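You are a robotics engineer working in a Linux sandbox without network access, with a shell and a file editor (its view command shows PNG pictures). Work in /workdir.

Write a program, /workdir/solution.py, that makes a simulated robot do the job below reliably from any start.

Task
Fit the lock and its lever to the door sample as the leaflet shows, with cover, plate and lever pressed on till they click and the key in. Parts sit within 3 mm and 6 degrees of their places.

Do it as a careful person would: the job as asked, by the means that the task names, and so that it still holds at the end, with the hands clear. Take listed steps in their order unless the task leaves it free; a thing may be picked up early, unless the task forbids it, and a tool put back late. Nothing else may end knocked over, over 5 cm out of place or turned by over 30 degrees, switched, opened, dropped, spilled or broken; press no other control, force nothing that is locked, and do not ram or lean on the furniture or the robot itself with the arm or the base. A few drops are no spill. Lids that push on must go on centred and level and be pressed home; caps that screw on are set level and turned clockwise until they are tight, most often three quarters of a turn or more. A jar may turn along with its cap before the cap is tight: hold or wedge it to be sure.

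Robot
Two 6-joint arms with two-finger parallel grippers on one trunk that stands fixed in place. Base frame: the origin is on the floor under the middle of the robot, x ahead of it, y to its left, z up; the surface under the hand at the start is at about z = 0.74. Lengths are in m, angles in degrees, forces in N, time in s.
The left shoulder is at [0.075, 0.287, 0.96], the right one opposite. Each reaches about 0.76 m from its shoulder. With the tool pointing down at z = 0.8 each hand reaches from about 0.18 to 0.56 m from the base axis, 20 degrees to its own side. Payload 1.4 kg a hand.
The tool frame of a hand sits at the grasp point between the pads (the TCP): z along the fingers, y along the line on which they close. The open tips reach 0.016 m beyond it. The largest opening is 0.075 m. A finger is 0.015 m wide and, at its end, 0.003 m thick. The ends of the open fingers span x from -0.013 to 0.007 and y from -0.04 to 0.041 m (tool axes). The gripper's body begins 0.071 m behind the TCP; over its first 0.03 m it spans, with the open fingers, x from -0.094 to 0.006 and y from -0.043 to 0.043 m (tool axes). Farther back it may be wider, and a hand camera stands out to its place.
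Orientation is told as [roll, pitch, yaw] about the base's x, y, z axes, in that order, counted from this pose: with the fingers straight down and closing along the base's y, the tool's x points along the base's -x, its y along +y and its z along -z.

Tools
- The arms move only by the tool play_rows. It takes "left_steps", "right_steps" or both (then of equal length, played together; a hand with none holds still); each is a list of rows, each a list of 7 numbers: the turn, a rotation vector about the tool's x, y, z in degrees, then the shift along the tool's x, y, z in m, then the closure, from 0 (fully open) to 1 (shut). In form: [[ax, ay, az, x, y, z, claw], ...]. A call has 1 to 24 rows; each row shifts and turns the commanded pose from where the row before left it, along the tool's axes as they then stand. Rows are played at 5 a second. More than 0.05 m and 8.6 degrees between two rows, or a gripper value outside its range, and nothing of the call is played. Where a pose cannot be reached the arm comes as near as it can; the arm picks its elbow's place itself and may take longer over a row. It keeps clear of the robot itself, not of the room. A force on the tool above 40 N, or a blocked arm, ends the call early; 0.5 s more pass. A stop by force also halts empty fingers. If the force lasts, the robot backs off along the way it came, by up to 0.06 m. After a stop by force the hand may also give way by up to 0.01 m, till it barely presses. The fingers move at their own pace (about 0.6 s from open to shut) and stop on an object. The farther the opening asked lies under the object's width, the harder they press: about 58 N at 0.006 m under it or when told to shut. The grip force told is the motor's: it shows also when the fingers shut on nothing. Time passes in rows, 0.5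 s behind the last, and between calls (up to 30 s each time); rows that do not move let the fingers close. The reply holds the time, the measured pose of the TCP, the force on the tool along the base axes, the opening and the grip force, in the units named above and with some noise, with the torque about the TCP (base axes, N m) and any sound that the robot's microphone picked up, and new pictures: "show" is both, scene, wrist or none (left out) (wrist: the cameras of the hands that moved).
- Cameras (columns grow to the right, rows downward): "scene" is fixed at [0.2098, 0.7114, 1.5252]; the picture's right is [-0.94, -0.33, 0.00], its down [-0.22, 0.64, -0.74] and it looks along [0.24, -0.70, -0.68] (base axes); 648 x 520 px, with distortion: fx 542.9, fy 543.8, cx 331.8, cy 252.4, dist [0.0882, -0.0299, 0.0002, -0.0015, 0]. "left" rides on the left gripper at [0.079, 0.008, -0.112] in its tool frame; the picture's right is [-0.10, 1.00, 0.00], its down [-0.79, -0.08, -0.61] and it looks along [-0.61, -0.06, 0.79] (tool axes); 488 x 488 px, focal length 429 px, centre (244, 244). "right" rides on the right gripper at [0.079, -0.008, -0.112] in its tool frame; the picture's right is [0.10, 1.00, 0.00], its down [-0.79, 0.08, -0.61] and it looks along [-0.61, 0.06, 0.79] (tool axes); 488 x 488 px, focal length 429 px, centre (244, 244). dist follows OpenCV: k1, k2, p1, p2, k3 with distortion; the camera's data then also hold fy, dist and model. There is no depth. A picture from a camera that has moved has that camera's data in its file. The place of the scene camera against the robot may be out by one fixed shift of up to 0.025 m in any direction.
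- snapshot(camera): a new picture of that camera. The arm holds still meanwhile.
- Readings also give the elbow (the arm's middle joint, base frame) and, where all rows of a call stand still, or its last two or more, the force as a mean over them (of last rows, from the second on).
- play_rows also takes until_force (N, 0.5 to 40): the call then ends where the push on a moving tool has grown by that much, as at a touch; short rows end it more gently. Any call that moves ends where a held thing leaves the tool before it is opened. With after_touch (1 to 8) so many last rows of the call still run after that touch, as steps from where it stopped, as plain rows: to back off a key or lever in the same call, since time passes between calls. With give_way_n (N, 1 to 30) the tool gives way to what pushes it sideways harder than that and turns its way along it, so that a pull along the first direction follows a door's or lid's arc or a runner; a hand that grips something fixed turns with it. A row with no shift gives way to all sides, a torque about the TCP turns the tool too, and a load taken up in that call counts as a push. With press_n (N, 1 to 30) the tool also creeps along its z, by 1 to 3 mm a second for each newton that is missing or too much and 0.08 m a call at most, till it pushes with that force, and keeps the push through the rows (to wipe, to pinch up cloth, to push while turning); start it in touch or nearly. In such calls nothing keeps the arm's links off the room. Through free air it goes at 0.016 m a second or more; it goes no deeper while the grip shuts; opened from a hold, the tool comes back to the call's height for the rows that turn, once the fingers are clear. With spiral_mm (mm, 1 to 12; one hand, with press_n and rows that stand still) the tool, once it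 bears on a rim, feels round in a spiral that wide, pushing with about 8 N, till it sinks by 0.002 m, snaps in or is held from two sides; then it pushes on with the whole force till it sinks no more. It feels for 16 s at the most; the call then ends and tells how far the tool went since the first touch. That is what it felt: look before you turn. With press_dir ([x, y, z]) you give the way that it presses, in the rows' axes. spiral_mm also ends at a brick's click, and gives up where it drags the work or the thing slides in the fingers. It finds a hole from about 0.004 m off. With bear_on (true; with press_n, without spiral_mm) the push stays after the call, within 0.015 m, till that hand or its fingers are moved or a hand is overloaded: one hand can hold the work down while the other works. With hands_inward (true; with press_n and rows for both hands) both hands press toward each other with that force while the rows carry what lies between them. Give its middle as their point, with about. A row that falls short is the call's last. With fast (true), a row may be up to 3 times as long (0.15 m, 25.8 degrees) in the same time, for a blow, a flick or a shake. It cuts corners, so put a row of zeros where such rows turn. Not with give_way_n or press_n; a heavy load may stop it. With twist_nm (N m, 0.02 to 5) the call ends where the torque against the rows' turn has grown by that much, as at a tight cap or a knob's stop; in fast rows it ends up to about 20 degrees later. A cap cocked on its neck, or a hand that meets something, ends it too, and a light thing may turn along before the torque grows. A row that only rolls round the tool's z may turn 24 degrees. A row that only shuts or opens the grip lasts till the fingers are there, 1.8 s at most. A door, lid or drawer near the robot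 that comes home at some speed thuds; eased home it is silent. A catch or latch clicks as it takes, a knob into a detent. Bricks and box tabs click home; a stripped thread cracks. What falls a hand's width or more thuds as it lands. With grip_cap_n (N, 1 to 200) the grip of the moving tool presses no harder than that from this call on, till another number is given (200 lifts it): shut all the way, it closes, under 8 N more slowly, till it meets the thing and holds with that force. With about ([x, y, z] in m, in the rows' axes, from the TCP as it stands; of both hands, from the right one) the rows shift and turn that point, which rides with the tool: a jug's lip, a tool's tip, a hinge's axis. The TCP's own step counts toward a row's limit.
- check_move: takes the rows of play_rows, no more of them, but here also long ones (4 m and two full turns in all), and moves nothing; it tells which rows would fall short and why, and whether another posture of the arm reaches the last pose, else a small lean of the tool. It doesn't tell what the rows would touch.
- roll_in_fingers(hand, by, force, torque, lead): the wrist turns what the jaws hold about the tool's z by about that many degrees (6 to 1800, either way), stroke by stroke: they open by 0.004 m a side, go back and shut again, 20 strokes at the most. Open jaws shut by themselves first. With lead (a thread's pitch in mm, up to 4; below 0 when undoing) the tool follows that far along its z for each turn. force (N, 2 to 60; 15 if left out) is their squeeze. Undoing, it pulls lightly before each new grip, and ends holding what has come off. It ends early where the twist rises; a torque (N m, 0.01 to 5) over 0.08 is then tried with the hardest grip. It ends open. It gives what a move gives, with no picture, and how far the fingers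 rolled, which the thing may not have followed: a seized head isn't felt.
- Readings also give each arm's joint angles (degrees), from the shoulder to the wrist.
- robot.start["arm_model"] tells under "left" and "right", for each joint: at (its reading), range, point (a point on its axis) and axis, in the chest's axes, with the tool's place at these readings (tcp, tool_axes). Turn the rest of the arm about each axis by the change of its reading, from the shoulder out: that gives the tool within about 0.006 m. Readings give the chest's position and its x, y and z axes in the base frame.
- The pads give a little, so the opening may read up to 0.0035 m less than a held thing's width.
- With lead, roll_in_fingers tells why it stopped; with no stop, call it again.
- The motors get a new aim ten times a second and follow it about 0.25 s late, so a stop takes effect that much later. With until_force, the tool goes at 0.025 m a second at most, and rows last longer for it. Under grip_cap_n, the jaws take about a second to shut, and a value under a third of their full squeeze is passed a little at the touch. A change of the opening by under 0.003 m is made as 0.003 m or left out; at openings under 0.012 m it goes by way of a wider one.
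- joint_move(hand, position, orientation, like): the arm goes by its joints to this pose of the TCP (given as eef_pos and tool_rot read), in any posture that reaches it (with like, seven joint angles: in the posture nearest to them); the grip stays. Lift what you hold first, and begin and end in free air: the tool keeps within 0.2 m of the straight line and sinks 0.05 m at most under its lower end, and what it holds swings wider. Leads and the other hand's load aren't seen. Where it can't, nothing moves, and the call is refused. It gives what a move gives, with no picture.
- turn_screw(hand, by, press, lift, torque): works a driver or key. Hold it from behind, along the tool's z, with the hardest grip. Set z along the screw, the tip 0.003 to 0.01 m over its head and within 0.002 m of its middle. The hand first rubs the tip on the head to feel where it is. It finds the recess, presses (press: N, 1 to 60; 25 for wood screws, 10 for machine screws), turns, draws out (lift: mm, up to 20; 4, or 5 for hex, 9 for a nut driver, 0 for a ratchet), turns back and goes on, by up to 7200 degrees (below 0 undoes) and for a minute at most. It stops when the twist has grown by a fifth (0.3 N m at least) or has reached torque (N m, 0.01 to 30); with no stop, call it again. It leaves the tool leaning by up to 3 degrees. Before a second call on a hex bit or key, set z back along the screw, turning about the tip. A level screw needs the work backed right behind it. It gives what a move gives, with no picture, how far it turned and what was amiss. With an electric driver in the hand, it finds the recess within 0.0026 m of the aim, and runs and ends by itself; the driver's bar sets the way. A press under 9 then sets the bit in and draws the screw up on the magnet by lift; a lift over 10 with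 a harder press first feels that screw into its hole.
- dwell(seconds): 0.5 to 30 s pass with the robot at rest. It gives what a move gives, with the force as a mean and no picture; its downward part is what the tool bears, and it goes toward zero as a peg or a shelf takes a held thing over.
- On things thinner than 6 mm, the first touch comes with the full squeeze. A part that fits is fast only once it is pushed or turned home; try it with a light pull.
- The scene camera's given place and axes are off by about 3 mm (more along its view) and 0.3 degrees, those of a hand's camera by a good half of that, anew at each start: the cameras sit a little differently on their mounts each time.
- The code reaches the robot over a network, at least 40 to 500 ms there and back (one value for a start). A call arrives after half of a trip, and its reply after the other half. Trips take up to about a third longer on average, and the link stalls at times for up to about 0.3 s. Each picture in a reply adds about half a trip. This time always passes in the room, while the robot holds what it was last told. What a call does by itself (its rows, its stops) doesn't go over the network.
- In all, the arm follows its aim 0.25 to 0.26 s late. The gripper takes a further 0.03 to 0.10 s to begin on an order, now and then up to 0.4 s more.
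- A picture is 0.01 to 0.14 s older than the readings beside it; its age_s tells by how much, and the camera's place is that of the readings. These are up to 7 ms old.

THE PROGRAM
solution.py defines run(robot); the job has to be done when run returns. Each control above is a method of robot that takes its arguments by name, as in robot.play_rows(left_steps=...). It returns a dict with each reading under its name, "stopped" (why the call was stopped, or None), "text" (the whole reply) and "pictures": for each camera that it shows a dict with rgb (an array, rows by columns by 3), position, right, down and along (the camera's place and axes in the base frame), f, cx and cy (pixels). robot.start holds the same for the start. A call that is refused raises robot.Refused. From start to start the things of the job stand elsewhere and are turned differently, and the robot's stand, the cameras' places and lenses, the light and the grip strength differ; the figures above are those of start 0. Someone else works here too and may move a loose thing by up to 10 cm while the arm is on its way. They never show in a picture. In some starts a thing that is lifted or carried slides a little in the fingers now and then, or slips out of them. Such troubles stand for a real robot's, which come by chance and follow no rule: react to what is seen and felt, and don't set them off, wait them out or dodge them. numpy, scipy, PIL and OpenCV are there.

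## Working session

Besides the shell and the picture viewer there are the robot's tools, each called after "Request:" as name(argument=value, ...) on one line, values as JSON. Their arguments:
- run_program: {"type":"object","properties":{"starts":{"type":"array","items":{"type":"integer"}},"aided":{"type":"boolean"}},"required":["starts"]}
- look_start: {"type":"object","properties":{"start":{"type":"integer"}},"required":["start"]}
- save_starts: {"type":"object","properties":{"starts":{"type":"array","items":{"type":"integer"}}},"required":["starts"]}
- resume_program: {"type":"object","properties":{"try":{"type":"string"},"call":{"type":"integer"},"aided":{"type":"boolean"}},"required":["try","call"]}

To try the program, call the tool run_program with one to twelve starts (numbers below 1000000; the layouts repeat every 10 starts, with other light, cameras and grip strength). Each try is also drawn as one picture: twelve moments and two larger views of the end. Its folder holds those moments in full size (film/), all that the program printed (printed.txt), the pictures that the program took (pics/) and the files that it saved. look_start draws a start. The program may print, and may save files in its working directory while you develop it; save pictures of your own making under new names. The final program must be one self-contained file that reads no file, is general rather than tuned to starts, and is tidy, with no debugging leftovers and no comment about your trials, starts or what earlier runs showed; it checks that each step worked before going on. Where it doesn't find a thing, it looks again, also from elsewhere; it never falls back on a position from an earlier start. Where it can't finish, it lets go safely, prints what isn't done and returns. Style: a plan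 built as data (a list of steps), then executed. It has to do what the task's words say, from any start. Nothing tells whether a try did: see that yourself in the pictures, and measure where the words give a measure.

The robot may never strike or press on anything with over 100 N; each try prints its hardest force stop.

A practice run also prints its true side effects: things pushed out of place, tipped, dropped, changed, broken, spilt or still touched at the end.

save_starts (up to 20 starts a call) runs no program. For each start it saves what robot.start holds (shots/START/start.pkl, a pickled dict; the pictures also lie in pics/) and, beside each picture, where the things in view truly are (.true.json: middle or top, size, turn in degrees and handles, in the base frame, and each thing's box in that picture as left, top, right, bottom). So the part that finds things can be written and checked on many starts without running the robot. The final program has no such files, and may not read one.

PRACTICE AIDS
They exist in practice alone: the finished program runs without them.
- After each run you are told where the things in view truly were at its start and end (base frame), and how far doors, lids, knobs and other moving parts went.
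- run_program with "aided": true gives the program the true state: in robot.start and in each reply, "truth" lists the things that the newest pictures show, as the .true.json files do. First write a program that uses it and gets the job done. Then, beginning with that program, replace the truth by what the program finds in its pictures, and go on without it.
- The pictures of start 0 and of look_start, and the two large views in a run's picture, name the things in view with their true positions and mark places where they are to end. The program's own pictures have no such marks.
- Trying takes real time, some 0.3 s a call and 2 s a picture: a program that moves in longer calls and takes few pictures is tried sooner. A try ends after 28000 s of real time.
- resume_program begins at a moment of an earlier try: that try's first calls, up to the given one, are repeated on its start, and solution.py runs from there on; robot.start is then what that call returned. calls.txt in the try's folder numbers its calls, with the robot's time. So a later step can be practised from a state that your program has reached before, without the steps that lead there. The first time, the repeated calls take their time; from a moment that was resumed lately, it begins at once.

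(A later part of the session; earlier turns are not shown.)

```bash
cd /workdir && cat src/g_arms.py src/h_parts.py
```

```text
# ---------------------------------------------------------------- moving

class Setback(Exception):
    """A step did not go as it should."""


class Missing(Setback):
    """A thing is not where it was believed to be."""


def downward(azimuth, lean):
    """Tool axes with level closing: straight down, leaned forward by some degrees, turned to an azimuth."""
    return turn(Z, azimuth) @ turn(Y, -lean) @ np.diag([-1.0, 1, -1])


def eased(count):
    """Shares of a way for rows that start and stop gently."""
    t = np.arange(1, count + 1) / count
    return t - 0.6 * np.sin(2 * np.pi * t) / (2 * np.pi)


class Arms:
    """Moves the hands to true poses along ways that are clear of all that is known.

    The joints are springs with friction. So an arm's aim leads its joints by what its load and
    the wanted push bend them, by a learnt bias and by the play that friction leaves.
    """

    OPEN = 0.075
    PLAY = np.array([0.35, 0.65, 0.55, 0.6, 0.6, 0.45])
    TRAIL = np.array([0.2, 0.3, 0.12, 0.2, 0.28, 0.2])

    def __init__(self, robot, eyes):
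        self.robot, self.eyes, self.belief = robot, eyes, eyes.belief
        self.chains = self.belief.chains
        self.claw = {hand: 0.0 for hand in HANDS}
        self.held = {hand: None for hand in HANDS}
        self.width = {hand: 0.0 for hand in HANDS}
        self.clicks = 0
        self.weight = {hand: (0.0, 0 * Z) for hand in HANDS}
        self.bias = {hand: np.zeros(6) for hand in HANDS}
        self.idle_bias, self.trail = dict(self.bias), dict(self.bias)
        self.push = {hand: 0 * Z for hand in HANDS}
        self.point = dict(self.push)
        self.aim = {hand: self.belief.q[hand].copy() for hand in HANDS}
        self.absorb(robot.start)

    def absorb(self, reply):
        self.reply = reply
        for hand in HANDS:
            self.belief.moved(hand, read_pose(reply, hand), self.trail[hand])
            self.belief.give[hand] = self.aim[hand] - self.belief.q[hand] - self.bias[hand]
            self.eyes.opening[hand] = reply[hand + "_gripper_width"]
        return reply

    def send(self, hand, rows, **options):
        """Plays rows, counts the clicks that are heard and makes sure that what was held is still there."""
        reply = self.absorb(self.robot.play_rows(**{hand + "_steps": rows}, **options))
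        heard = " ".join(line for line in reply["text"].splitlines() if line.startswith("heard"))
        self.clicks += "snap" in heard or "click" in heard
        if reply["stopped"] or "out of reach" in reply["text"]:
            self.aim[hand], self.push[hand] = self.steady(hand, self.belief.q[hand]), 0 * Z
            self.absorb(reply)
        name = self.held[hand]
        if name and ("left the tool" in (reply["stopped"] or "") or self.eyes.opening[hand] < 0.4 * self.width[hand]):
            self.release(hand, "table")
            raise Missing("the %s slipped out of the fingers" % name)
        return reply

    def release(self, hand, parent):
        """Takes note that the hand no longer bears what it held."""
        self.belief.hang(self.held[hand], parent)
        self.held[hand], self.width[hand] = None, 0.0
        self.weight[hand], self.bias[hand] = (0.0, 0 * Z), self.idle_bias[hand]

    def picture(self, hand):
        reply = self.robot.snapshot(camera=hand)
        return self.eyes.open_picture(hand, reply["pictures"][hand])

    def as_read(self, hand, q):
        """What the joints will read in free air when they truly stand so."""
        weight, middle = self.weight[hand]
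        q = q - self.belief.offsets(hand, q)
        return q + FLEX * self.bending(hand, q, weight * Z, middle) if weight else q

    def margin(self, hand, tool):
        chain = self.chains[hand]
        return chain.margin(chain.joints(tool) - np.degrees(self.belief.errors[hand][:6]))

    def within_reach(self, hand, tool, most=10):
        """The pose leaned about its TCP as little as it takes to keep off the joints' limits."""
        across = np.cross(Z, unit((tool[:3, 3] - self.chains[hand].base) * (1, 1, 0)))
        leaned = [pose(tool[:3, 3], turn(across, lean) @ tool[:3, :3]) for lean in sorted(range(-most, most + 1), key=abs)]
        return next((option for option in leaned if self.margin(hand, option) > 4), tool)

    def bending(self, hand, q, force, point, torque=0 * Z):
        """The degrees by which the joints give when the tool bears with a force at one of its points."""
        tool, points, lines = self.chains[hand].links(q + np.degrees(self.belief.errors[hand][:6]))
        return np.degrees((np.cross(lines, carry(tool, point) - points) @ force + lines @ torque) / STIFFNESS)

    def steady(self, hand, q):
        """The aim that holds the arm at these joints in free air."""
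        weight, middle = self.weight[hand]
        return q + self.bias[hand] + self.bending(hand, q, weight * Z, middle)

    def weigh(self, hand, middle):
        """Learns the weight of what the hand carries from how far the arm sags."""
        q = self.belief.q[hand]
        per_newton = self.bending(hand, q, Z, middle) / self.PLAY
        sag = (self.aim[hand] - q - self.idle_bias[hand]) / self.PLAY
        self.weight[hand] = per_newton @ sag / (per_newton @ per_newton), middle
        self.bias[hand] = self.idle_bias[hand]
        return self.weight[hand][0]

    def lag(self, hand):
        return self.aim[hand] - self.steady(hand, self.belief.q[hand])

    def play(self, hand, aims, free=True):
        """Plays rows through these aims. In free air, what friction can't explain goes into the bias."""
        chain, rows, reached = self.chains[hand], [], []
        for aim in aims:
            before = reached[-1] if reached else self.aim[hand]
            aim = np.clip(aim, chain.limits[:, 0] + 1, chain.limits[:, 1] - 1)
            count = 1 + int(max(np.divide(apart(chain.tool(before), chain.tool(aim)), (0.04, 7))))
            for a, b in zip(np.linspace(before, aim, count + 1), np.linspace(before, aim, count + 1)[1:]):
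                step = six_of(inv(chain.tool(a)) @ chain.tool(b))
                rows.append([*np.degrees(step[3:]).tolist(), *step[:3].tolist(), self.claw[hand]])
                reached.append(b)
        for first in range(0, len(rows), 24):
            self.aim[hand] = reached[first:first + 24][-1]
            reply = self.send(hand, rows[first:first + 24])
            if reply["stopped"] or "out of reach" in reply["text"]:
                return reply
        if free:
            lag = self.lag(hand) - self.trail[hand]
            self.bias[hand] = self.bias[hand] + lag - 0.45 * np.clip(lag, -self.PLAY, self.PLAY)
        return reply

    def follow(self, hand, path, force=0 * Z, point=0 * Z, free=True):
        """Leads the joints along a path of readings, while a point of the tool comes to bear with a force."""
        aims, before = [], self.belief.q[hand]
        lag = self.trail[hand]
        for q, push in zip(path, np.linspace(self.push[hand], force, len(path) + 1)[1:]):
            lag = np.clip(lag + 1.5 * (q - before), -self.TRAIL, self.TRAIL)
            aims.append(self.steady(hand, q) + lag + (1 + FLEX) * self.bending(hand, q, push, point if force.any() else self.point[hand]))
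            before = q
        self.trail[hand], self.push[hand], self.point[hand] = lag, force, point
        return self.play(hand, aims, free and not force.any())

    def fingers(self, hand, opening):
        self.claw[hand] = float(np.clip(1 - opening / self.OPEN, 0, 1))
        return self.play(hand, [self.aim[hand]] * 3, free=False)

    def line(self, hand, tool, pace, rows=2):
        """Joint readings along the straight way from where the tool is to a pose."""
        start = self.belief.place(hand)
        distance, angle = apart(start, tool)
        spin = rotvec(inv(start) @ tool)
        shares = eased(rows + int(max(distance / pace, angle / 3.5)))
        poses = [shifted(start @ pose(axes=rot(t * spin)), t * (tool - start)[:3, 3]) for t in shares]
        return [self.as_read(hand, self.chains[hand].joints(step)) for step in poses]

    def glide(self, hand, tool, pace=0.012, rows=2, **options):
        """Goes in a straight line, by about `pace` a row."""
        return self.follow(hand, self.line(hand, tool, pace, rows), **options)

    def miss(self, hand, tool):
        """The shift and the turn in degrees, along the room's axes, from the tool to a pose."""
        here = self.belief.place(hand)
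        return tool[:3, 3] - here[:3, 3], np.degrees(rotvec(tool[:3, :3] @ here[:3, :3].T))

    # -- room

    def bodies(self, hand, q, opening, load):
        """The shapes of an arm, and of a load given as (shape, pose in the tool), where these joints put them."""
        tool, points, lines = self.chains[hand].links(q)
        back = unit(points[2] - points[3])
        found = [(hand_shape(round(opening / 0.002) * 0.002), tool),
                 (forearm_shape(), pose(points[3], np.c_[np.cross(lines[3], back), lines[3], back]))]
        return found + ([(load[0], tool @ load[1])] if load else [])

    def load(self, hand):
        name = self.held[hand]
        return name and (self.eyes.shapes[name], self.belief.local[name])

    def obstacles(self, hand, without=()):
        names = [name for name in self.eyes.shapes if name not in (*without, *self.held.values())]
        return [(self.eyes.shapes[name], self.belief.place(name)) for name in names]

    def other_arm(self, hand):
        other = HANDS[hand == "left"]
        return self.bodies(other, self.belief.joints(other), self.eyes.opening[other], self.load(other))

    def room(self, bodies, obstacles, table=True, limit=0.03):
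        """The least room between these bodies and the obstacles, up to a limit."""
        least = limit
        for shape, place in bodies:
            if table:
                least = min(least, carry(inv(self.belief.place("table")) @ place, shape.cloud)[:, 2].min())
            least = min([least] + [gap(shape, place, *obstacle, limit) for obstacle in obstacles])
        return least

    def admits(self, hand, tool, room=0.01):
        """Whether the open hand reaches a pose and has this much room there."""
        bodies = self.bodies(hand, self.chains[hand].joints(tool), self.OPEN, self.load(hand))
        return self.margin(hand, tool) > 3 and self.room(bodies, self.obstacles(hand), limit=room) >= room

    def up(self):
        return self.belief.place("table")[:3, 2]

    def raised(self, hand, q, degrees):
        """Joints that swing the arm up from the shoulder and keep the tool's pitch as far as they can."""
        return q + (0, -degrees, 0, min(degrees, max(self.chains[hand].limits[3, 1] - 6 - q[3], 0)), 0, 0)

    def route(self, hand, goal):
        """Joint waypoints to a goal; the way is lifted as much as it takes to be clear."""
        start = self.belief.joints(hand)
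        obstacles = self.obstacles(hand) + self.other_arm(hand)
        opening = max(self.eyes.opening[hand], self.OPEN * (1 - self.claw[hand]))

        def room(q):
            return self.room(self.bodies(hand, q, opening, self.load(hand)), obstacles)
        ends = [(q, min(room(q), 0.025) - 0.003) for q in (start, goal)]
        best = (-np.inf, None)
        for first, last in ((0, 0), (6, 6), (12, 12), (18, 6), (6, 18), (20, 20), (30, 30), (42, 42)):
            way = [start, self.raised(hand, start, first), self.raised(hand, goal, last), goal]
            worst = np.inf
            for a, b in zip(way, way[1:]):
                for q in np.linspace(a, b, 2 + int(np.abs((b - a) * (1, 1, 0.7, 0.5, 0.4, 0.4)).max() / 3))[1:]:
                    needed = min([0.022] + [near + 0.0015 * np.abs(q - end).max() for end, near in ends])
                    worst = min(worst, room(q) - needed) if worst > best[0] else worst
            if worst > best[0]:
                best = worst, way
            if worst >= 0:
                break
        if best[0] < -0.014:
            raise Setback("no clear way for the %s hand" % hand)
        return best[1]

    def travel(self, hand, tool, pace=1.0):
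        """Goes through free air by the joints."""
        chain = self.chains[hand]
        way = [self.as_read(hand, q) for q in self.route(hand, chain.joints(tool))]
        fine = np.vstack([np.linspace(a, b, 40) for a, b in zip(way, way[1:])])
        poses = [chain.tool(q) for q in fine]
        costs = np.cumsum([0] + [max(np.divide(apart(a, b), (0.028, 4.8))) + 1e-9 for a, b in zip(poses, poses[1:])])
        marks = eased(2 + int(costs[-1] / pace)) * costs[-1]
        path = list(np.array([np.interp(marks, costs, column) for column in fine.T]).T)
        reply = self.follow(hand, path + path[-1:])
        if reply["stopped"]:
            raise Setback("the %s hand was stopped on its way: %s" % (hand, reply["stopped"]))
        distance, angle = apart(self.belief.place(hand), tool)
        if distance > 0.006 or angle > 2:
            self.glide(hand, tool)

    def polar(self, hand, radius, azimuth, height, lean):
        """A tool pose by its distance from the arm's base and its azimuth, counted outward."""
        azimuth *= 1 if hand == "left" else -1
        place = self.chains[hand].base * (1, 1, 0) + turn(Z, azimuth) @ (radius, 0, TABLE + height)
        return pose(place, downward(azimuth, lean))

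    def park(self, hand):
        home = self.polar(hand, 0.19, 20, 0.28, 3)
        if apart(self.belief.place(hand), home)[0] > 0.03:
            self.travel(hand, home)


# ---------------------------------------------------------------- the parts, their seats and their grips

class Grip:
    """A way to hold a part: the tool's pose in the part's frame and the point between the pads."""

    def __init__(self, tool, point, width, cost, way, tolerance, squares=False):
        self.tool, self.point, self.width, self.cost = tool, np.array(point) * MM, width * MM, cost
        self.way, self.tolerance, self.squares = way, np.array(tolerance) * MM, squares


def grips_from_above(point, width, azimuths, cost=0.0, squares=False, ahead=2.0, leans=range(-15, 60, 5)):
    """Grips with level closing that bring the fingertips' lowest corner down to a point."""
    found = []
    for azimuth in azimuths:
        for lean in leans:
            axes = downward(azimuth, lean)
            corner = min(((7, 0, 16), (-5, 0, 15)), key=lambda tip: (axes @ tip)[2])
            place = np.add(point, turn(Z, azimuth) @ X * -ahead * np.sign(lean + 5)) - axes @ corner
            found.append(Grip(pose(place * MM, axes), point, width, cost + 0.12 * abs(lean - 5), -Z, (1.3, 1.3, 1.2), squares))
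    return found


def lock_grips():
    """Grips from the front: one pad under the forend, the other over it with its tip on the case."""
    found = []
    for dip in range(14, 23, 2):
        along, _, up = turn(Y, dip).T
        for y in (-30, -17, -4):
            lower, upper = np.array([-55, y, -9.8]), np.array([-52, y, 9.8])
            tip = lower + along * (13.5 + (upper - lower) @ along)
            width = max((upper - lower) @ up, (7 - tip[2]) / up[2] - 0.5)
            for swing in range(-16, 25, 4):
                for side in (-1, 1):
                    axes = turn(Y, dip) @ turn(Z, swing) @ np.c_[side * Y, side * Z, X]
                    place = tip + up * width / 2 - axes @ (1, 0, 15.5)
                    cost = 0.35 * (dip - 14) ** 2 + 0.1 * abs(swing) + 0.15 * (y + 30)
                    found.append(Grip(pose(place * MM, axes), (lower + upper) / 2, width, cost, along, (3, 2.5, 1.0)))
    return found


class Part:
    """How a part is taken and fitted. Lengths are given in millimetres, the seat in the door's frame.

    The part is lifted by `lift` to get free and starts `standoff` before its seat. Its `tip` may
    catch at the distances `catches`, and over the last `snap` it has to be pressed.
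    """

    def __init__(self, name, seat, grips, lift, standoff, tip=(0, 0, 0), catches=(), snap=0, turns=(0,), twists=True,
                 way=-Z, slack=14, weight=0.3, middle=(0, 0, 0), entry=np.eye(4)):
        self.name, self.grips, self.turns, self.twists = name, grips, turns, twists
        self.seat, self.way, self.weight, self.entry = pose(np.array(seat) * MM), way, weight, entry
        self.lift, self.standoff, self.snap, self.slack = lift * MM, standoff * MM, snap * MM, slack * MM
        self.tip, self.middle, self.catches = np.array(tip) * MM, np.array(middle) * MM, np.array(catches) * MM


LEADING_CORNER = np.array([24.7, -112.3, 0])
LOCK_DEPTH = 76.6


def parts():
    all_round = range(0, 360, 15)
    return {part.name: part for part in [
        Part("lock", (0, 0, -19.8), lock_grips(), 30, 85, way=X, slack=20, weight=4.4, middle=(-18, -30, 0),
             entry=about(LEADING_CORNER, turn(Z, 3) @ turn(Y, 3))),
        Part("cylinder", (0, -72, 14),
             grips_from_above((0, -3, -10.5), 17, (90, 270)) + grips_from_above((0, -8, -10.5), 33, (0, 180), 3)
             + grips_from_above((0, -1, -10.5), 17, (80, 100, 260, 280), 6),
             15, 60, (0, -6, -68), (54, 41.2), weight=2.3, middle=(0, -6, -34)),
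        Part("spindle", (0, 0, 38), grips_from_above((0, 0, -18), 8, range(0, 360, 90), squares=True),
             32, 60, (0, 0, -92), (54, 41.2), turns=range(0, 360, 90), middle=(0, 0, -46)),
        Part("rose", (0, 0, 7.7), grips_from_above((0, 0, -6), 50, all_round),
             18, 52, (0, 0, -7.8), (38, 10), turns=(0, 180), slack=20),
        Part("cover", (0, 0, 9), grips_from_above((0, 0, -7), 54, all_round),
             12, 43, (0, 0, -5), (30, 7.7), 4, turns=all_round, twists=False, slack=20),
        Part("plate", (0, -80.1, 8.9), grips_from_above((0, 0, -7), 54, all_round),
             12, 20, (0, 0, -9), (14,), 4, slack=20),
        Part("lever", (0, 0, 9), grips_from_above((0, 0, 28), 19, (0, 180)),
             32, 35, (0, 0, 0), (29,), 5, weight=1.5, middle=(45, 0, 45)),
        Part("key", (0, -72, 40),
             grips_from_above((0, 0, -16), 5.2, (90, 270), squares=True) + grips_from_above((0, 0, -16), 24.6, (0, 180), 3),
             32, 36, (0, 0, -56), (30,)),
    ]}


ON_HOLDER = {"spindle": (spindle_shape, (-40, 75, 67), 0), "rose": (rose_shape, (30, 60, 7.7), 0),
             "lever": (lever_shape, (20, -60, 0.3), 2), "key": (key_shape, (-40, -60, 30), 0)}
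```

```bash
cd /workdir && cat src/i_search.py src/j_plan.py
```

```text
# ---------------------------------------------------------------- looking

class Lookout:
    """Takes the cameras to where they see what is wanted."""

    SURVEY = [(0.33, -35, 0.33, 20), (0.42, -33, 0.26, 24), (0.33, 8, 0.33, 20), (0.2, 10, 0.27, 3), (0.2, -40, 0.27, 3)]
    FARTHER = [(0.3, 25, 0.3, 8), (0.42, 20, 0.3, 18), (0.42, -8, 0.3, 18), (0.14, -15, 0.3, -5), (0.22, 50, 0.3, 0),
               (0.3, -60, 0.3, 8), (0.28, -15, 0.24, 5)]

    def __init__(self, arms):
        self.arms, self.eyes, self.belief = arms, arms.eyes, arms.belief
        self.calibrated = set()

    def landmarks(self, picture):
        for name in ("door", "holder"):
            if name in self.eyes.shapes:
                self.eyes.see(picture, name, quality=0.5, count=45)

    def look(self, hand, *names, **options):
        """Takes a picture and fits the landmarks and the named things. Gives the last one's fit."""
        picture = self.arms.picture(hand)
        self.landmarks(picture)
        return [None, *[self.eyes.see(picture, name, **options) for name in names]][-1]

    def calibrate(self, picture):
        """Ties an arm's errors to the door sample by a first sight of it."""
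        self.eyes.see_fingers(picture)
        fits = self.eyes.candidates(picture, "door", (0.4, 0.72, -0.2, 0.2))
        if not fits or not self.eyes.convincing("door", fits[0]):
            return
        if "door" in self.eyes.shapes:
            self.belief.learn(picture.camera, "door", fits[0].place, fits[0].information, fits[0].pull)
        else:
            self.eyes.settle(picture, "door", fits[0])
            self.eyes.add("stand", stand_shape(), "door", np.eye(4), spread(0, 0))
        self.calibrated.add(picture.hand)

    def spot(self, picture, name, area=BENCH):
        """Searches a picture for a thing that rests on the table and enters it if it is there."""
        if name == "cover" and "holder" not in self.eyes.shapes:
            return False
        blockers = [(shape, place, 0.008) for shape, place, _ in self.eyes.blockers(picture, name)]
        fits = [fit for fit in self.eyes.candidates(picture, name, area) if self.eyes.convincing(name, fit)
                and (name != "cover" or picture.unblocked(fit.place[None, :3, 3], blockers)[0])]
        note(picture, name, fits[0] if fits else Fit(np.eye(4)), -1)
        if not fits:
            return False
        self.eyes.settle(picture, name, fits[0])
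        if name == "lock":
            self.eyes.add("rest", rest_shape(), "table", self.belief.local[name], spread(0, 0))
        if name == "holder":
            for key, (shape, place, droop) in ON_HOLDER.items():
                if self.belief.parent.get(key, "holder") == "holder":
                    self.eyes.add(key, shape(), "holder", pose(np.array(place) * MM, turn(Y, droop)), spread(0.6, 1.5))
        return True

    def scan(self, hand, view, names, area=BENCH):
        """Takes a picture from a viewpoint and searches it for those of the things that are not yet found."""
        self.arms.park(HANDS[hand == "left"])
        self.arms.travel(hand, view)
        picture = self.arms.picture(hand)
        if hand in self.calibrated:
            self.landmarks(picture)
        else:
            self.calibrate(picture)
        for name in names if hand in self.calibrated else ():
            if name not in self.eyes.shapes:
                self.spot(picture, name, area)
            elif name != "holder":
                self.eyes.see(picture, name, quality=0.55, count=self.eyes.kinds[name].least[1])

    def survey(self, names):
        """Looks round with both hands till all these things are found."""
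        for views in (self.SURVEY, self.FARTHER, self.SURVEY):
            for hand in HANDS[::-1]:
                for view in views:
                    if len(self.calibrated) == 2 and all(name in self.eyes.shapes for name in names):
                        return
                    self.scan(hand, self.arms.polar(hand, *view), names)
        missing = [name for name in ("door", *names) if name not in self.eyes.shapes]
        if missing or len(self.calibrated) < 2:
            raise Setback("could not find the " + ", ".join(missing or ["door"]))

    def sights(self, hand, tool, points):
        """How well the hand's camera would see each of these points from a pose of the tool."""
        mount = self.belief.local[hand + " camera"]
        seen, eye = carry(inv(tool @ mount), points), (tool @ mount)[:3, 3]
        free = (np.abs(seen[:, :2]).max(1) < 0.48 * seen[:, 2]) & (seen[:, 2] > 0.1)
        free &= ~finger_shape(Arms.OPEN).hides(carry(inv(tool), points), mount[:3, 3], 0.006)
        for shape, place in self.arms.obstacles(hand):
            free &= ~shape.hides(carry(inv(place), points), carry(inv(place), eye))
        return free * np.minimum(0.3 / np.linalg.norm(seen, axis=1), 1) ** 3

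    def find_again(self, name):
        """Searches for a thing round where it was, from the viewpoints that show most, and then everywhere."""
        x, y = self.belief.between("table", name)[0][:2, 3]
        for key in [name] + [key for key in ON_HOLDER if self.belief.parent[key] == name]:
            self.eyes.shapes.pop(key, None)
        steps = np.arange(-0.1, 0.11, 0.025)
        points = carry(self.belief.place("table"), [(x + dx, y + dy, 0.02) for dx in steps for dy in steps])
        views = [(hand, self.arms.polar(hand, *view)) for hand in HANDS for view in self.SURVEY + self.FARTHER]
        sights = [self.sights(*view, points) for view in views]
        unseen = np.ones(len(points))
        for _ in range(6):
            best = int(np.argmax(np.dot(sights, unseen)))
            unseen *= 1 - 0.8 * sights[best]
            sights[best] = 0 * unseen
            self.scan(*views[best], [name], (x - 0.16, x + 0.16, y - 0.16, y + 0.16))
            if name in self.eyes.shapes:
                return
        self.survey([name])


# ---------------------------------------------------------------- choosing hands and grips

class Choice:
    """A hand, a grip and the pose that the part is to be brought to."""

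    def __init__(self, cost, hand, grip, goal):
        self.cost, self.hand, self.grip, self.goal = cost, hand, grip, goal


class Planner:
    STANDS = ("holder", "rest")
    FITTED = ("door", "rose", "cover", "plate", "cylinder")

    def __init__(self, arms):
        self.arms, self.eyes, self.belief = arms, arms.eyes, arms.belief

    def pick_poses(self, hand, part, grip, place):
        """The tool's poses for taking a part that stands at a place: coming near, holding, lifted."""
        tool = place @ grip.tool
        near = self.arms.within_reach(hand, shifted(tool, -0.032 * place[:3, :3] @ grip.way))
        return [near, tool, shifted(tool, (part.lift + 0.008) * Z)]

    def seat_poses(self, part, grip, seat):
        """The tool's poses for fitting a part: before its seat and in it."""
        door = self.belief.place("door")
        return [door @ shifted(seat, -part.standoff * part.way) @ part.entry @ grip.tool,
                door @ shifted(seat, -0.03 * part.way[0] * part.way) @ grip.tool]

    def strain(self, hand, poses):
        """A cost for nearing the joints' limits, without bound beyond them."""
        margin = min(self.arms.margin(hand, tool) for tool in poses)
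        return np.inf if margin < 3 else 30 / margin

    def bodies(self, hand, part, grip, tool):
        """The gripper, the forearm and the part at a pose of the tool."""
        load = self.eyes.shapes[part.name], inv(grip.tool)
        return self.arms.bodies(hand, self.arms.chains[hand].joints(tool), grip.width + part.slack, load)

    def crowding(self, hand, part, grip, poses, support, without=()):
        """A cost for coming near other things, without bound at a touch. The fingertips may near the support."""
        arms = self.arms
        support = [name for name in support if self.belief.parent.get(name) in ("table", "door") and name != part.name
                   and (name in ("door", *self.STANDS) or self.belief.parent[name] == "door")]
        obstacles = arms.obstacles(hand, (part.name, *support, *without))
        supports = [(self.eyes.shapes[name], self.belief.place(name)) for name in support if name in self.eyes.shapes]
        loose = [(self.eyes.shapes[name], self.belief.place(name)) for name in self.loose() if name not in (part.name, *without)]
        opening = round((grip.width + part.slack) / 0.002) * 0.002
        least = 0.015
        for tool in poses:
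            gripper, forearm, load = self.bodies(hand, part, grip, tool)
            least = arms.room([(hand_shape(opening, False), tool), forearm], supports, limit=least - 0.002) + 0.002
            least = arms.room([gripper, forearm], obstacles, False, least)
            least = arms.room([load], loose, False, least)
            if least < 0.004:
                return np.inf
        return 0.05 / least

    def loose(self):
        """The small parts that stand on the table."""
        return [name for name in ("cylinder", "plate", "cover") if name in self.eyes.shapes and self.belief.parent[name] == "table"]

    def choose(self, part, place, without=()):
        """The best way to bring a part from a place straight to its seat, or None."""
        options = []
        for hand in HANDS:
            for grip in part.grips:
                cost = grip.cost + self.strain(hand, [place @ grip.tool])
                if cost < np.inf:
                    cost = grip.cost + self.strain(hand, self.pick_poses(hand, part, grip, place))
                for spin in part.turns if cost < np.inf else ():
                    seat = part.seat @ flat(0, 0, 0, spin)
                    options.append(Choice(cost + self.strain(hand, self.seat_poses(part, grip, seat)), hand, grip, seat))
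        best = Choice(np.inf, None, None, None)
        for option in sorted(options, key=lambda option: option.cost):
            if option.cost + 6.5 >= best.cost:
                break
            hand, grip = option.hand, option.grip
            option.cost += self.crowding(hand, part, grip, self.pick_poses(hand, part, grip, place), self.STANDS, without)
            if option.cost < best.cost:
                option.cost += self.crowding(hand, part, grip, self.seat_poses(part, grip, option.goal), self.FITTED, without)
            best = min(best, option, key=lambda choice: choice.cost)
        return best if best.hand else None

    def swept(self, part, choice):
        """The shapes of arm and part at the poses that a choice leads through."""
        hand, grip = choice.hand, choice.grip
        poses = self.pick_poses(hand, part, grip, self.belief.place(part.name)) + self.seat_poses(part, grip, choice.goal)
        return [body for tool in poses for body in self.bodies(hand, part, grip, tool)]

    def best_grips(self, part, poses_of, support, most=16):
        """The cheapest hands and grips that manage the poses which a function gives for each."""
        ranked = sorted(((grip.cost + self.strain(hand, poses_of(hand, grip)), hand, grip) for hand in HANDS
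                         for grip in part.grips), key=lambda entry: entry[0])
        found = []
        for cost, hand, grip in ranked:
            if cost < np.inf and sum(entry[1] == hand for entry in found) < most:
                cost += self.crowding(hand, part, grip, poses_of(hand, grip), support)
                if cost < np.inf:
                    found.append((cost, hand, grip))
        return found

    def detour(self, part, avoid=()):
        """The best way to stand a part on a free spot of the table from which it can be fitted, or None."""
        place, table = self.belief.place(part.name), self.belief.place("table")
        firsts = self.best_grips(part, lambda hand, grip: self.pick_poses(hand, part, grip, place), self.STANDS)
        seconds = self.best_grips(part, lambda hand, grip: self.seat_poses(part, grip, part.seat), self.FITTED, 4)
        shape, resting = self.eyes.shapes[part.name], self.eyes.kinds[part.name].resting
        obstacles = self.arms.obstacles(None, [part.name]) + list(avoid)
        options = []
        for x in np.arange(0.28, 0.47, 0.045):
            for y in np.arange(-0.3, 0.31, 0.06):
                room = self.arms.room([(shape, table @ flat(x, y, 0, 0) @ resting)], obstacles, False, 0.07)
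                for yaw in range(0, 360, 20) if room > 0.035 and firsts and seconds else ():
                    goal = flat(x, y, 0, yaw) @ resting
                    first, second = (min(((cost + self.strain(hand, [table @ goal @ grip.tool]), hand, grip)
                                          for cost, hand, grip in group), key=lambda entry: entry[0]) for group in (firsts, seconds))
                    cost = first[0] + second[0] + 0.2 / room + 5 * apart(table @ goal, place)[0]
                    options.append(Choice(cost, *first[1:], goal))
        for option in sorted(options, key=lambda option: option.cost)[:25]:
            poses = self.pick_poses(option.hand, part, option.grip, table @ option.goal)
            cost = option.cost + self.strain(option.hand, poses) + self.crowding(option.hand, part, option.grip, poses, ())
            if cost < np.inf and self.choose(part, table @ option.goal):
                return option
        return None
```

```bash
cd /workdir && cat src/k_job.py; cat dev.py; cat tmp/raw.py tmp/z1.py tmp/edges.py tmp/e1.py tmp/lg.sh tmp/plan2.py
```

```text
# ---------------------------------------------------------------- the job

class Fitter:
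    ATTEMPTS = 7

    def __init__(self, robot):
        self.eyes = Eyes(robot.start)
        self.arms = Arms(robot, self.eyes)
        self.lookout = Lookout(self.arms)
        self.planner = Planner(self.arms)
        self.belief = self.eyes.belief
        self.parts = parts()

    def survey(self, *names):
        for hand in HANDS:
            self.arms.park(hand)
        self.lookout.survey(names)

    def fit(self, name):
        """Fetches a part and fits it. What has gone missing is searched for, and the step is begun again."""
        part = self.parts[name]
        for attempt in range(self.ATTEMPTS):
            try:
                choice = self.make_way(part)
                self.take(part, choice)
                mark("held " + name, choice)
                self.put_in(part, choice)
                return
            except Missing as trouble:
                note("MISSING", trouble)
                self.recover()
        raise Setback("the %s could not be fetched" % name)

    def put_in(self, part, choice):
        if part.name == "lock":
            self.slide_lock_in(choice.hand)
            self.let_go(part, choice, "door")
            self.push_lock_home(choice.hand, choice.grip)
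        else:
            self.fit_from_above(part, choice.hand, choice.goal)
            self.let_go(part, choice, "door")
            self.check_seat(part, choice)

    def recover(self):
        hand, name = self.busy
        self.arms.claw[hand] = 0.0
        self.arms.glide(hand, self.arms.within_reach(hand, shifted(self.belief.place(hand), 0.03 * Z), 20))
        self.lookout.find_again("holder" if self.belief.parent[name] == "holder" else name)

    def make_way(self, part):
        """Gives a way to fit a part. If need be, things in its way or the part itself are stood elsewhere first."""
        planner = self.planner
        for _ in range(4):
            place = self.belief.place(part.name)
            others = [name for name in planner.loose() if name != part.name]
            choice, unhindered = planner.choose(part, place), planner.choose(part, place, others)
            if choice and choice.cost < unhindered.cost + 12:
                return choice
            avoid = planner.swept(part, unhindered) if unhindered else []
            if unhindered:
                name = min(others, key=lambda key: self.arms.room(avoid, [(self.eyes.shapes[key], self.belief.place(key))], False))
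            else:
                name = part.name
            detour = name in planner.loose() and planner.detour(self.parts[name], avoid)
            if choice and not detour:
                return choice
            if not detour:
                break
            self.take(self.parts[name], detour)
            self.set_down(self.parts[name], detour)
        raise Setback("no hand can bring the %s to its place" % part.name)

    # -- taking and letting go

    def settle(self, hand, aim, tolerance, point=0 * Z, tries=8):
        """Corrects the tool's pose till one of its points is within a tolerance along each of its axes."""
        for _ in range(tries):
            off = inv(aim) @ self.belief.place(hand)
            note("  settle", (carry(off, point) - point) / MM, np.degrees(rotvec(off)))
            if (np.abs(carry(off, point) - point) < tolerance).all() and np.abs(rotvec(off)).max() < np.radians(1.2):
                return True
            self.arms.glide(hand, aim, 0.006)
        return False

    def watch(self, hand, name):
        """Looks at a thing that may have shifted a little."""
        if not self.lookout.look(hand, name, doubts=(spread(0.5, 0.3), spread(2.5, 2), spread((7, 7, 4), (2, 2, 7)))):
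            raise Missing("the %s is not where it was" % name)

    def take(self, part, choice):
        arms, belief, name, hand, grip = self.arms, self.belief, part.name, choice.hand, choice.grip
        note("TAKE", name, hand, choice.cost, grip.tool[:3, 2] * 10, grip.width)

        def aim(back=0.0):
            return arms.within_reach(hand, belief.place(name) @ shifted(grip.tool, -back * grip.way), 10 if back else 0)
        self.busy = hand, name
        arms.park(HANDS[hand == "left"])
        arms.claw[hand] = max(0, 1 - (grip.width + part.slack) / arms.OPEN)
        for back in [back for back in (0.085, 0.065) if arms.admits(hand, aim(back))][:1] + [0.028]:
            arms.travel(hand, aim(back))
            self.watch(hand, name)
        arms.glide(hand, aim(0.016), 0.006)
        arms.glide(hand, aim(0.005), 0.006)
        self.settle(hand, aim(), 1.5 * grip.tolerance)
        self.watch(hand, name)
        self.settle(hand, aim(), grip.tolerance)
        arms.idle_bias[hand] = arms.bias[hand]
        width = arms.fingers(hand, 0)[hand + "_gripper_width"]
        note("closed", width / MM, grip.width / MM)
        if not max(grip.width - 0.006, 0.4 * grip.width) < width < grip.width + 0.004:
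            arms.fingers(hand, grip.width + part.slack)
            raise Missing("the fingers did not close on the %s" % name)
        belief.hang(name, hand)
        belief.loosen(name, spread(1.5, 2))
        self.eyes.shapes[name] = self.eyes.shapes[name].unshaded()
        middle = carry(belief.local[name], part.middle)
        arms.held[hand], arms.width[hand], arms.weight[hand] = name, width, (part.weight, middle)
        arms.glide(hand, shifted(belief.place(hand), (part.lift + 0.008) * arms.up()), 0.006)
        note("weight", arms.weigh(hand, middle))
        self.lookout.look(hand, name)
        note("in hand", six_of(inv(grip.tool) @ belief.between(name, hand)[0]))

    def let_go(self, part, choice, parent):
        """Eases the arm, opens the fingers and draws them back."""
        arms, belief, hand = self.arms, self.belief, choice.hand
        arms.release(hand, parent)
        arms.glide(hand, belief.place(hand), rows=4, free=False)
        arms.fingers(hand, choice.grip.width + part.slack)
        way = belief.place(part.name)[:3, :3] @ choice.grip.way
        arms.glide(hand, arms.within_reach(hand, shifted(belief.place(hand), -0.032 * way)), 0.006)

    def set_down(self, part, choice):
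        arms, belief, hand, name = self.arms, self.belief, choice.hand, part.name

        def aim(height):
            return belief.place("table") @ shifted(choice.goal, height * Z) @ inv(belief.local[name])
        arms.travel(hand, aim(0.02))
        self.lookout.look(hand, name)
        self.settle(hand, aim(0.008), 0.002)
        arms.glide(hand, aim(-0.002), 0.002, force=-(2 + part.weight) * Z, point=carry(belief.local[name], part.tip))
        self.let_go(part, choice, "table")
        place = belief.local[name]
        belief.put(name, "table", flat(*place[:2, 3], 0, yaw_of(place)) @ self.eyes.kinds[name].resting, spread((3, 3, 0.4), (0.1, 0.1, 3)))
        self.watch(hand, name)

    # -- the lock

    def lock_tool(self, hand, depth, inset=0.0, rise=0.0, yaw=0.0, pitch=0.0):
        """The tool's pose that puts the lock's leading corner so many millimetres into the mortise."""
        place = shifted(self.parts["lock"].seat, np.array([depth - LOCK_DEPTH, inset, rise]) * MM)
        askew = about(LEADING_CORNER, turn(Z, yaw) @ turn(Y, pitch))
        return self.belief.place("door") @ place @ askew @ inv(self.belief.local["lock"])

    def lock_corner(self):
        """Depth, inset and rise of the lock's leading corner in millimetres."""
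        off = inv(self.parts["lock"].seat) @ self.belief.between("door", "lock")[0]
        corner = carry(off, LEADING_CORNER * MM) / MM - LEADING_CORNER + LOCK_DEPTH * X
        note("  corner", corner, np.degrees(rotvec(off)))
        return corner

    def catch_mortise(self, hand, offset):
        """Sets the lock's leading corner on the door's edge and slides it up or down till it drops in."""
        arms = self.arms
        corner = carry(self.belief.local["lock"], LEADING_CORNER * MM)
        arms.glide(hand, self.lock_tool(hand, 1.5, 5, offset, 3, 3), 0.003, free=False)
        depth, _, rise = self.lock_corner()
        way, strength = -np.sign(rise - offset), 0.0
        for _ in range(12):
            force = np.array([2, 0, way * strength])
            arms.glide(hand, self.lock_tool(hand, depth + 1, 5, offset, 3, 3), force=force, point=corner)
            depth, _, rise = self.lock_corner()
            if depth > 3.5:
                return True
            way, strength = (-way, 0.3) if way * (rise - offset) > 1.5 else (way, strength + 0.4)
        return False

    def slide_lock_in(self, hand):
        """Leads the lock into the mortise, corner first, as far as the fingers can follow."""
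        arms = self.arms
        corner, rear = carry(self.belief.local["lock"], np.array([LEADING_CORNER, (24.7, -30, 0)]) * MM)
        arms.travel(hand, self.lock_tool(hand, -12, 5, 25, 3, 3))
        for offset in (0, 0, -1.5, 1.5, 0, -3, 3):
            for back in (-12, -8):
                self.belief.loosen("lock", spread(0.3, 0.5))
                self.lookout.look(hand, "lock")
                arms.glide(hand, self.lock_tool(hand, back, 5, offset, 3, 3), 0.006)
            if not self.catch_mortise(hand, offset):
                continue
            depth = min(self.lock_corner()[0], 6)
            arms.glide(hand, self.lock_tool(hand, depth, -1, 0, 3, 1), rows=4, force=np.array([1.5, -1.5, 0]), point=corner)
            arms.glide(hand, self.lock_tool(hand, 14, -1, 0, 1.5), 0.002, force=np.array([2, -1, 0]), point=corner)
            for push in np.arange(2, 7, 0.5):
                depth = self.lock_corner()[0]
                if depth > 48:
                    return
                arms.glide(hand, self.lock_tool(hand, min(depth + 15, 50)), 0.003, force=push * X, point=rear)
            arms.glide(hand, self.lock_tool(hand, -8), 0.004, force=-X, point=rear)
        raise Setback("the lock does not go into the mortise")

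    def push_lock_home(self, hand, grip):
        """Pushes the forend into its recess with the shut fingers."""
        arms, belief, seat = self.arms, self.belief, self.parts["lock"].seat
        tip = np.array([1, 0, 16]) * MM

        def aim(out, y):
            place = carry(seat, np.array([-55 - out, y, 0]) * MM) - grip.tool[:3, :3] @ tip
            return belief.place("door") @ pose(place, grip.tool[:3, :3])
        arms.fingers(hand, 0.002)
        for y in (-30, -45, -12, -30):
            belief.loosen("lock", spread((2, 0.5, 0.5), 0.3))
            self.lookout.look(hand, "lock")
            out = LOCK_DEPTH - self.lock_corner()[0]
            self.settle(hand, aim(out + 6, y), 0.002)
            arms.glide(hand, aim(out - 2, y), 0.004, free=False)
            arms.glide(hand, aim(0, y), 0.003, force=2.5 * X, point=tip)
            note("  tip", (inv(aim(0, y)) @ belief.place(hand))[:3, 3] / MM)
            arms.glide(hand, aim(0, y), rows=5, force=9 * X, point=tip)
            arms.glide(hand, belief.place(hand), rows=4, force=X, point=tip)
            short = (aim(0, y) - belief.place(hand))[0, 3]
            note("  short", short / MM)
            arms.glide(hand, aim(30, y), 0.006)
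            belief.put("lock", "door", shifted(seat, -max(short, 0) * X), spread((2, 0.5, 0.4), 0.2))
            self.lookout.look(hand, "lock")
            if short < 0.002 and self.lock_corner()[0] > LOCK_DEPTH - 3.5:
                belief.put("lock", "door", seat, spread(0.3, 0.1))
                return
        raise Setback("the lock does not go home")

    # -- the parts that go in from above

    def over_seat(self, part, seat, height, aside=(0, 0), twist=0.0):
        """The tool's pose that holds a part at a height over its seat."""
        place = shifted(seat, np.r_[aside, height]) @ about(part.tip / MM, turn(Z, twist))
        return self.belief.place("door") @ place @ inv(self.belief.local[part.name])

    def off_seat(self, part, seat):
        """How far the part's tip is from its place, along the door's axes."""
        place = self.belief.between("door", part.name)[0]
        off = carry(place, part.tip) - carry(seat, part.tip)
        note("  off", off / MM, np.degrees(rotvec(place @ inv(seat))))
        return off

    def hover(self, part, hand, seat):
        """Brings a part just over where it goes in, by sight."""
        for height in (part.standoff + 0.004, part.standoff, part.catches[0] + 0.004):
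            self.lookout.look(hand, part.name)
            self.settle(hand, self.over_seat(part, seat, height), 0.0015, carry(self.belief.local[part.name], part.tip), 3)

    def feel_in(self, part, hand, seat):
        """Lowers a part with a light push. Where it catches, it is slid and twisted about till it sinks."""
        arms = self.arms
        tip = carry(self.belief.local[part.name], part.tip)
        arms.glide(hand, self.over_seat(part, seat, part.catches[0] - 0.0025), 0.002, free=False)
        lowest, stalls, side = part.catches[0], 0, np.zeros(2)
        while stalls < 18:
            *aside, height = self.off_seat(part, seat)
            if height < part.snap + 0.0015:
                return True
            if height < lowest - 0.002:
                lowest, stalls, side = height, 0, 0.3 * side
            else:
                stalls += 1
            if stalls % 9 == 8:
                self.lookout.look(hand, part.name)
            aim = 0.0004 * np.sqrt(max(stalls - 3, 0)) * np.array([np.cos(1.1 * stalls), np.sin(1.1 * stalls)])
            twist = part.twists * min(max(stalls - 3, 0) * 0.5, 5) * (-1) ** stalls
            if stalls:
                side = 0.8 * side + 140 * (aim - aside)
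                side *= min(1, 1.6 / np.linalg.norm(side))
                goal = height - 0.001
            else:
                goal = max([height - 0.015, 0] + [catch - 0.002 for catch in part.catches if catch < height - 0.001])
            arms.glide(hand, self.over_seat(part, seat, goal, aim, twist), 0.003, 3, force=np.r_[side, -1.3 - 0.06 * stalls], point=tip)
        return False

    def press(self, part, hand, seat):
        """Bears on a held part with growing force, till it clicks if it is one that does."""
        point, clicks = carry(self.belief.local[part.name], part.middle * (0, 0, 1)), self.arms.clicks
        for force in (5, 9, 13, 17, 21, 25) if part.snap else (3,):
            height = self.off_seat(part, seat)[2]
            self.arms.glide(hand, self.over_seat(part, seat, height - 0.001), rows=4, force=-force * self.arms.up(), point=point)
            note("  press", force, apart(self.arms.chains[hand].tool(self.arms.aim[hand]), self.arms.chains[hand].tool(self.belief.q[hand])))
            if self.arms.clicks > clicks:
                return True
        return not part.snap

    def fit_from_above(self, part, hand, seat):
        self.arms.travel(hand, self.over_seat(part, seat, part.standoff + 0.012))
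        for _ in range(3):
            clicks = self.arms.clicks
            self.hover(part, hand, seat)
            if self.feel_in(part, hand, seat) and (self.arms.clicks > clicks or self.press(part, hand, seat)):
                return
            self.arms.glide(hand, self.belief.place(hand), rows=5, free=False)
            self.arms.glide(hand, self.over_seat(part, seat, part.standoff + 0.004), 0.004)
            self.belief.loosen(part.name, spread(1, 2))
        raise Setback("the %s does not go in" % part.name)

    def check_seat(self, part, choice):
        """Looks whether a part that was let go sits in its place."""
        self.belief.put(part.name, "door", choice.goal, spread((0.4, 0.4, 3), (0.5, 0.5, 2)))
        seen = self.lookout.look(choice.hand, part.name)
        if not seen or self.off_seat(part, choice.goal)[2] > 0.003:
            raise Setback("the %s does not sit in its place" % part.name)


def mark(*what):
    pass
import glob,pickle,sys,json,time
for _f in sorted(glob.glob('/workdir/src/*.py')): exec(compile(open(_f).read(),_f,'exec'))
sys.path.insert(0,'/workdir');import mont
np.set_printoptions(precision=2,suppress=True,linewidth=200)
def draw(pic,items,k=2,crop=None,gamma=1.0):
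    im=cv2.resize((((pic.rgb[:,:,::-1]/255.)**gamma)*255).astype('u1'),None,fx=k,fy=k,interpolation=cv2.INTER_CUBIC);U=[]
    for it in items:
        P,u,n,sh=pic.project(it[0],it[1],it[2] if len(it)>2 else ())
        if not len(u): continue
        o,s=pic.crossings(u,n,sh,3);g=(s*np.exp(-.5*(o/.7)**2)).max(1);U.append(u)
        for a,gg in zip(u,g): cv2.circle(im,tuple(((a+.5)*k*8-4).astype(int)),8,(0,255,0) if gg>.4 else (0,0,255),-1,cv2.LINE_AA,3)
    if crop:
        c=((U[0].min(0)+U[0].max(0))/2*k).astype(int) if U else np.array([244*k,200*k]);x0=np.clip(c[0]-crop[0]//2,0,488*k-crop[0]);y0=np.clip(c[1]-crop[1]//2,0,488*k-crop[1])
        return im[y0:y0+crop[1],x0:x0+crop[0]]
    return im
def truth(s):
    d={}
    for ss in (s%10,s%10+10):
      for c in ['scene','left','right']:
        for t in json.load(open(f'/workdir/shots/{ss}/pics/000_{c}.true.json'))['things']: d[t['name']]=t
    return d

exec(open('/workdir/dev.py').read());exec(open('/workdir/harness.py').read())
Eyes.open_picture=_open
def note(*w): pass
def raw(run,n):
    hand,data,S=pickle.load(open(glob.glob(f'/workdir/runs/{run}*/raw/{n:03d}.pkl')[0],'rb'));job=restore(S)
    return job,job.eyes.open_picture(hand,data)
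def zoom(pic,c,w,h,k,gamma=.8):
    im=((pic.rgb[:,:,::-1]/255.)**gamma*255).astype('u1');x0=int(np.clip(c[0]-w//2,0,488-w));y0=int(np.clip(c[1]-h//2,0,488-h))
    return cv2.resize(im[y0:y0+h,x0:x0+w],None,fx=k,fy=k,interpolation=cv2.INTER_CUBIC)
exec(open('/workdir/tmp/raw.py').read())
ims=[]
for run,n in (('029_start39',42),('029_start37',42),('029_start37',45),('029_start37',48)):
    job,p=raw(run,n);job.lookout.landmarks(p);P=job.belief.between(p.camera,'cover')[0];c=p.pixels(P[:3,3])
    ims.append(zoom(p,c,220,220,3))
    if n==48 or n==42 and run[-1]=='9':
        f=job.eyes.see(p,'cover',quality=0);d=draw(p,[(job.eyes.shapes['cover'],f.place,job.eyes.blockers(p,'cover'))],3,(660,660),.8);ims.append(d)
mont.mont(ims,'tmp/m.png',3,.9)
exec(open('/workdir/tmp/raw.py').read())
from scipy.spatial import cKDTree
def groups(shape):
    e=shape.edges;g=[0]
    for a,b in zip(e,e[1:]):
        same=a[3:6]@b[3:6]>.75 and a[6:9]@b[6:9]>.75 and a[9:12]@b[9:12]>.75 and np.linalg.norm(a[:3]-b[:3])<.0075 and abs((a[:3]-b[:3])@a[6:9])<1e-4
        g.append(g[-1]+(not same))
    return np.array(g)
def audit(shape,views,iters=3,least=30,prior=.5):
    """views: (picture, expected, cov, blockers); joint fit of per-edge offsets and per-view poses"""
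    g=groups(shape);G=g.max()+1;e0=shape.edges.copy();A=e0[:,6:9];Bv=np.cross(e0[:,3:6],A)
    Bv=Bv*np.where((Bv*e0[:,9:12]).sum(1)<-.1,-1,1)[:,None];x=np.zeros(2*G);places=[v[1] for v in views]
    for it in range(iters+1):
        shape.edges[:,:3]=e0[:,:3]+x[2*g,None]*A+x[2*g+1,None]*Bv;tree=cKDTree(shape.edges[:,:3])
        H=np.eye(2*G)/(prior*MM)**2;b=-H@x;cnt=np.zeros(G);hit=np.zeros(G);Q=[]
        for k,(p,ex,cov,bl) in enumerate(views):
            K=np.linalg.inv(cov);f=refine(p,shape,places[k],ex,K,bl,3.);places[k]=f.place;Q.append(f.quality)
            P,u,n,sh=p.project(shape,f.place,bl)
            if len(P)<10: continue
            d,i=tree.query(P);o,s=p.crossings(u,n,sh,3);lk=s*np.exp(-.5*(o/.9)**2);j=lk.argmax(1);r=np.arange(len(P));m=o[r,j];w=lk[r,j]/(lk[r,j]+.1)
            ok=d<.0012;np.add.at(cnt,g[i][ok],1);np.add.at(hit,g[i][ok],(s*np.exp(-.5*(o/.7)**2)).max(1)[ok])
            Jp=pixel_slopes(p,f.place,P,n);Je=np.zeros((len(P),2*G));Je[r,2*g[i]]=(Jp[:,:3]*A[i]).sum(1)*ok;Je[r,2*g[i]+1]=(Jp[:,:3]*Bv[i]).sum(1)*ok
            Hp=(Jp.T*w)@Jp+K;C=(Jp.T*w)@Je;bp=(Jp.T*w)@m-K@six_of(inv(ex)@f.place)
            H+=(Je.T*w)@Je-C.T@np.linalg.solve(Hp,C);b+=(Je.T*w)@m-C.T@np.linalg.solve(Hp,bp)
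        if it in(0,iters): print('quality %.3f views %d'%(np.mean(Q),len(Q)))
        if it<iters: x+=np.linalg.solve(H,b)
    sd=np.sqrt(np.diag(np.linalg.inv(H)))/MM
    for k in range(G):
        if cnt[k]<least: continue
        i=np.where(g==k)[0];i=i[len(i)//2]
        print('%2d n%4d q%.2f at'%(k,cnt[k],hit[k]/cnt[k]),np.round(e0[i,:3]/MM,1),'A',A[i].round(1),'%+.2f(%.2f)'%(x[2*k]/MM,sd[2*k]),'B',Bv[i].round(1),'%+.2f(%.2f)'%(x[2*k+1]/MM,sd[2*k+1]))
exec(open('/workdir/tmp/edges.py').read())
views=[]
for r in ('027','028'):
    S,out=pickle.load(open(glob.glob(f'runs/{r}*/cal.pkl')[0],'rb'));job=restore(S);door=job.belief.place('door')
    B=Belief(S['start']);B.put('door','room',door,spread((10,10,3),(.1,.1,2)));fs=sorted(glob.glob(f'runs/{r}*/raw/*.pkl'))
    for rep in (0,1):
      for k,o in enumerate(out):
        h=o['h'];B.moved(h,B.chains[h].tool(o['q']),o['trail']);ex,cov=B.expect(h+' camera','door')
        if rep:
            hand,data,S2=pickle.load(open(fs[k],'rb'));p=job.eyes.open_picture(hand,data);views.append((p,ex,cov,[]))
        B.learn(h+' camera','door',o['place'],o['info'])
audit(door_with_mortise(),views)
#!/bin/bash
# lg.sh RUN 'from pattern' [n]
grep -v -E "settle|dwell" /workdir/runs/$1/log.txt | sed -n "/$2/,\$p" | head -${3:-60} | sed 's/  */ /g; s/\[ /[/g' | cut -c1-${4:-150}
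exec(open('/workdir/tmp/plan.py').read().split("if __name__")[0])
TC={0:(.426,.176),1:(.338,-.006),2:(.571,.201),3:(.458,.278),4:(.40,.372),5:(.465,.17)}
for s in map(int,sys.argv[1:]):
    job=load(s);B=job.belief;print('\nL',s,end=' ')
    if s%10 in TC: B.local['cover']=flat(*TC[s%10],0,0)@job.eyes.kinds['cover'].resting
    def take(part,c): print('[move',part.name,c.hand,desc(c.grip),(B.place(part.name)[:2,3]*1e3).round(),'->',(c.goal[:2,3]*1e3).round(),end='] ')
    def sd(part,c): B.local[part.name]=c.goal
    job.take=take;job.set_down=sd
    for name,part in job.parts.items():
        t=time.time()
        try: c=job.make_way(part);print('|',name[:4],c.hand[0],'%.0f'%c.cost,desc(c.grip),'%.0fs'%(time.time()-t),end=' ')
        except Setback as e: print('|',e,end=' ')
        B.put(name,'door',part.seat,spread(0,0))
```

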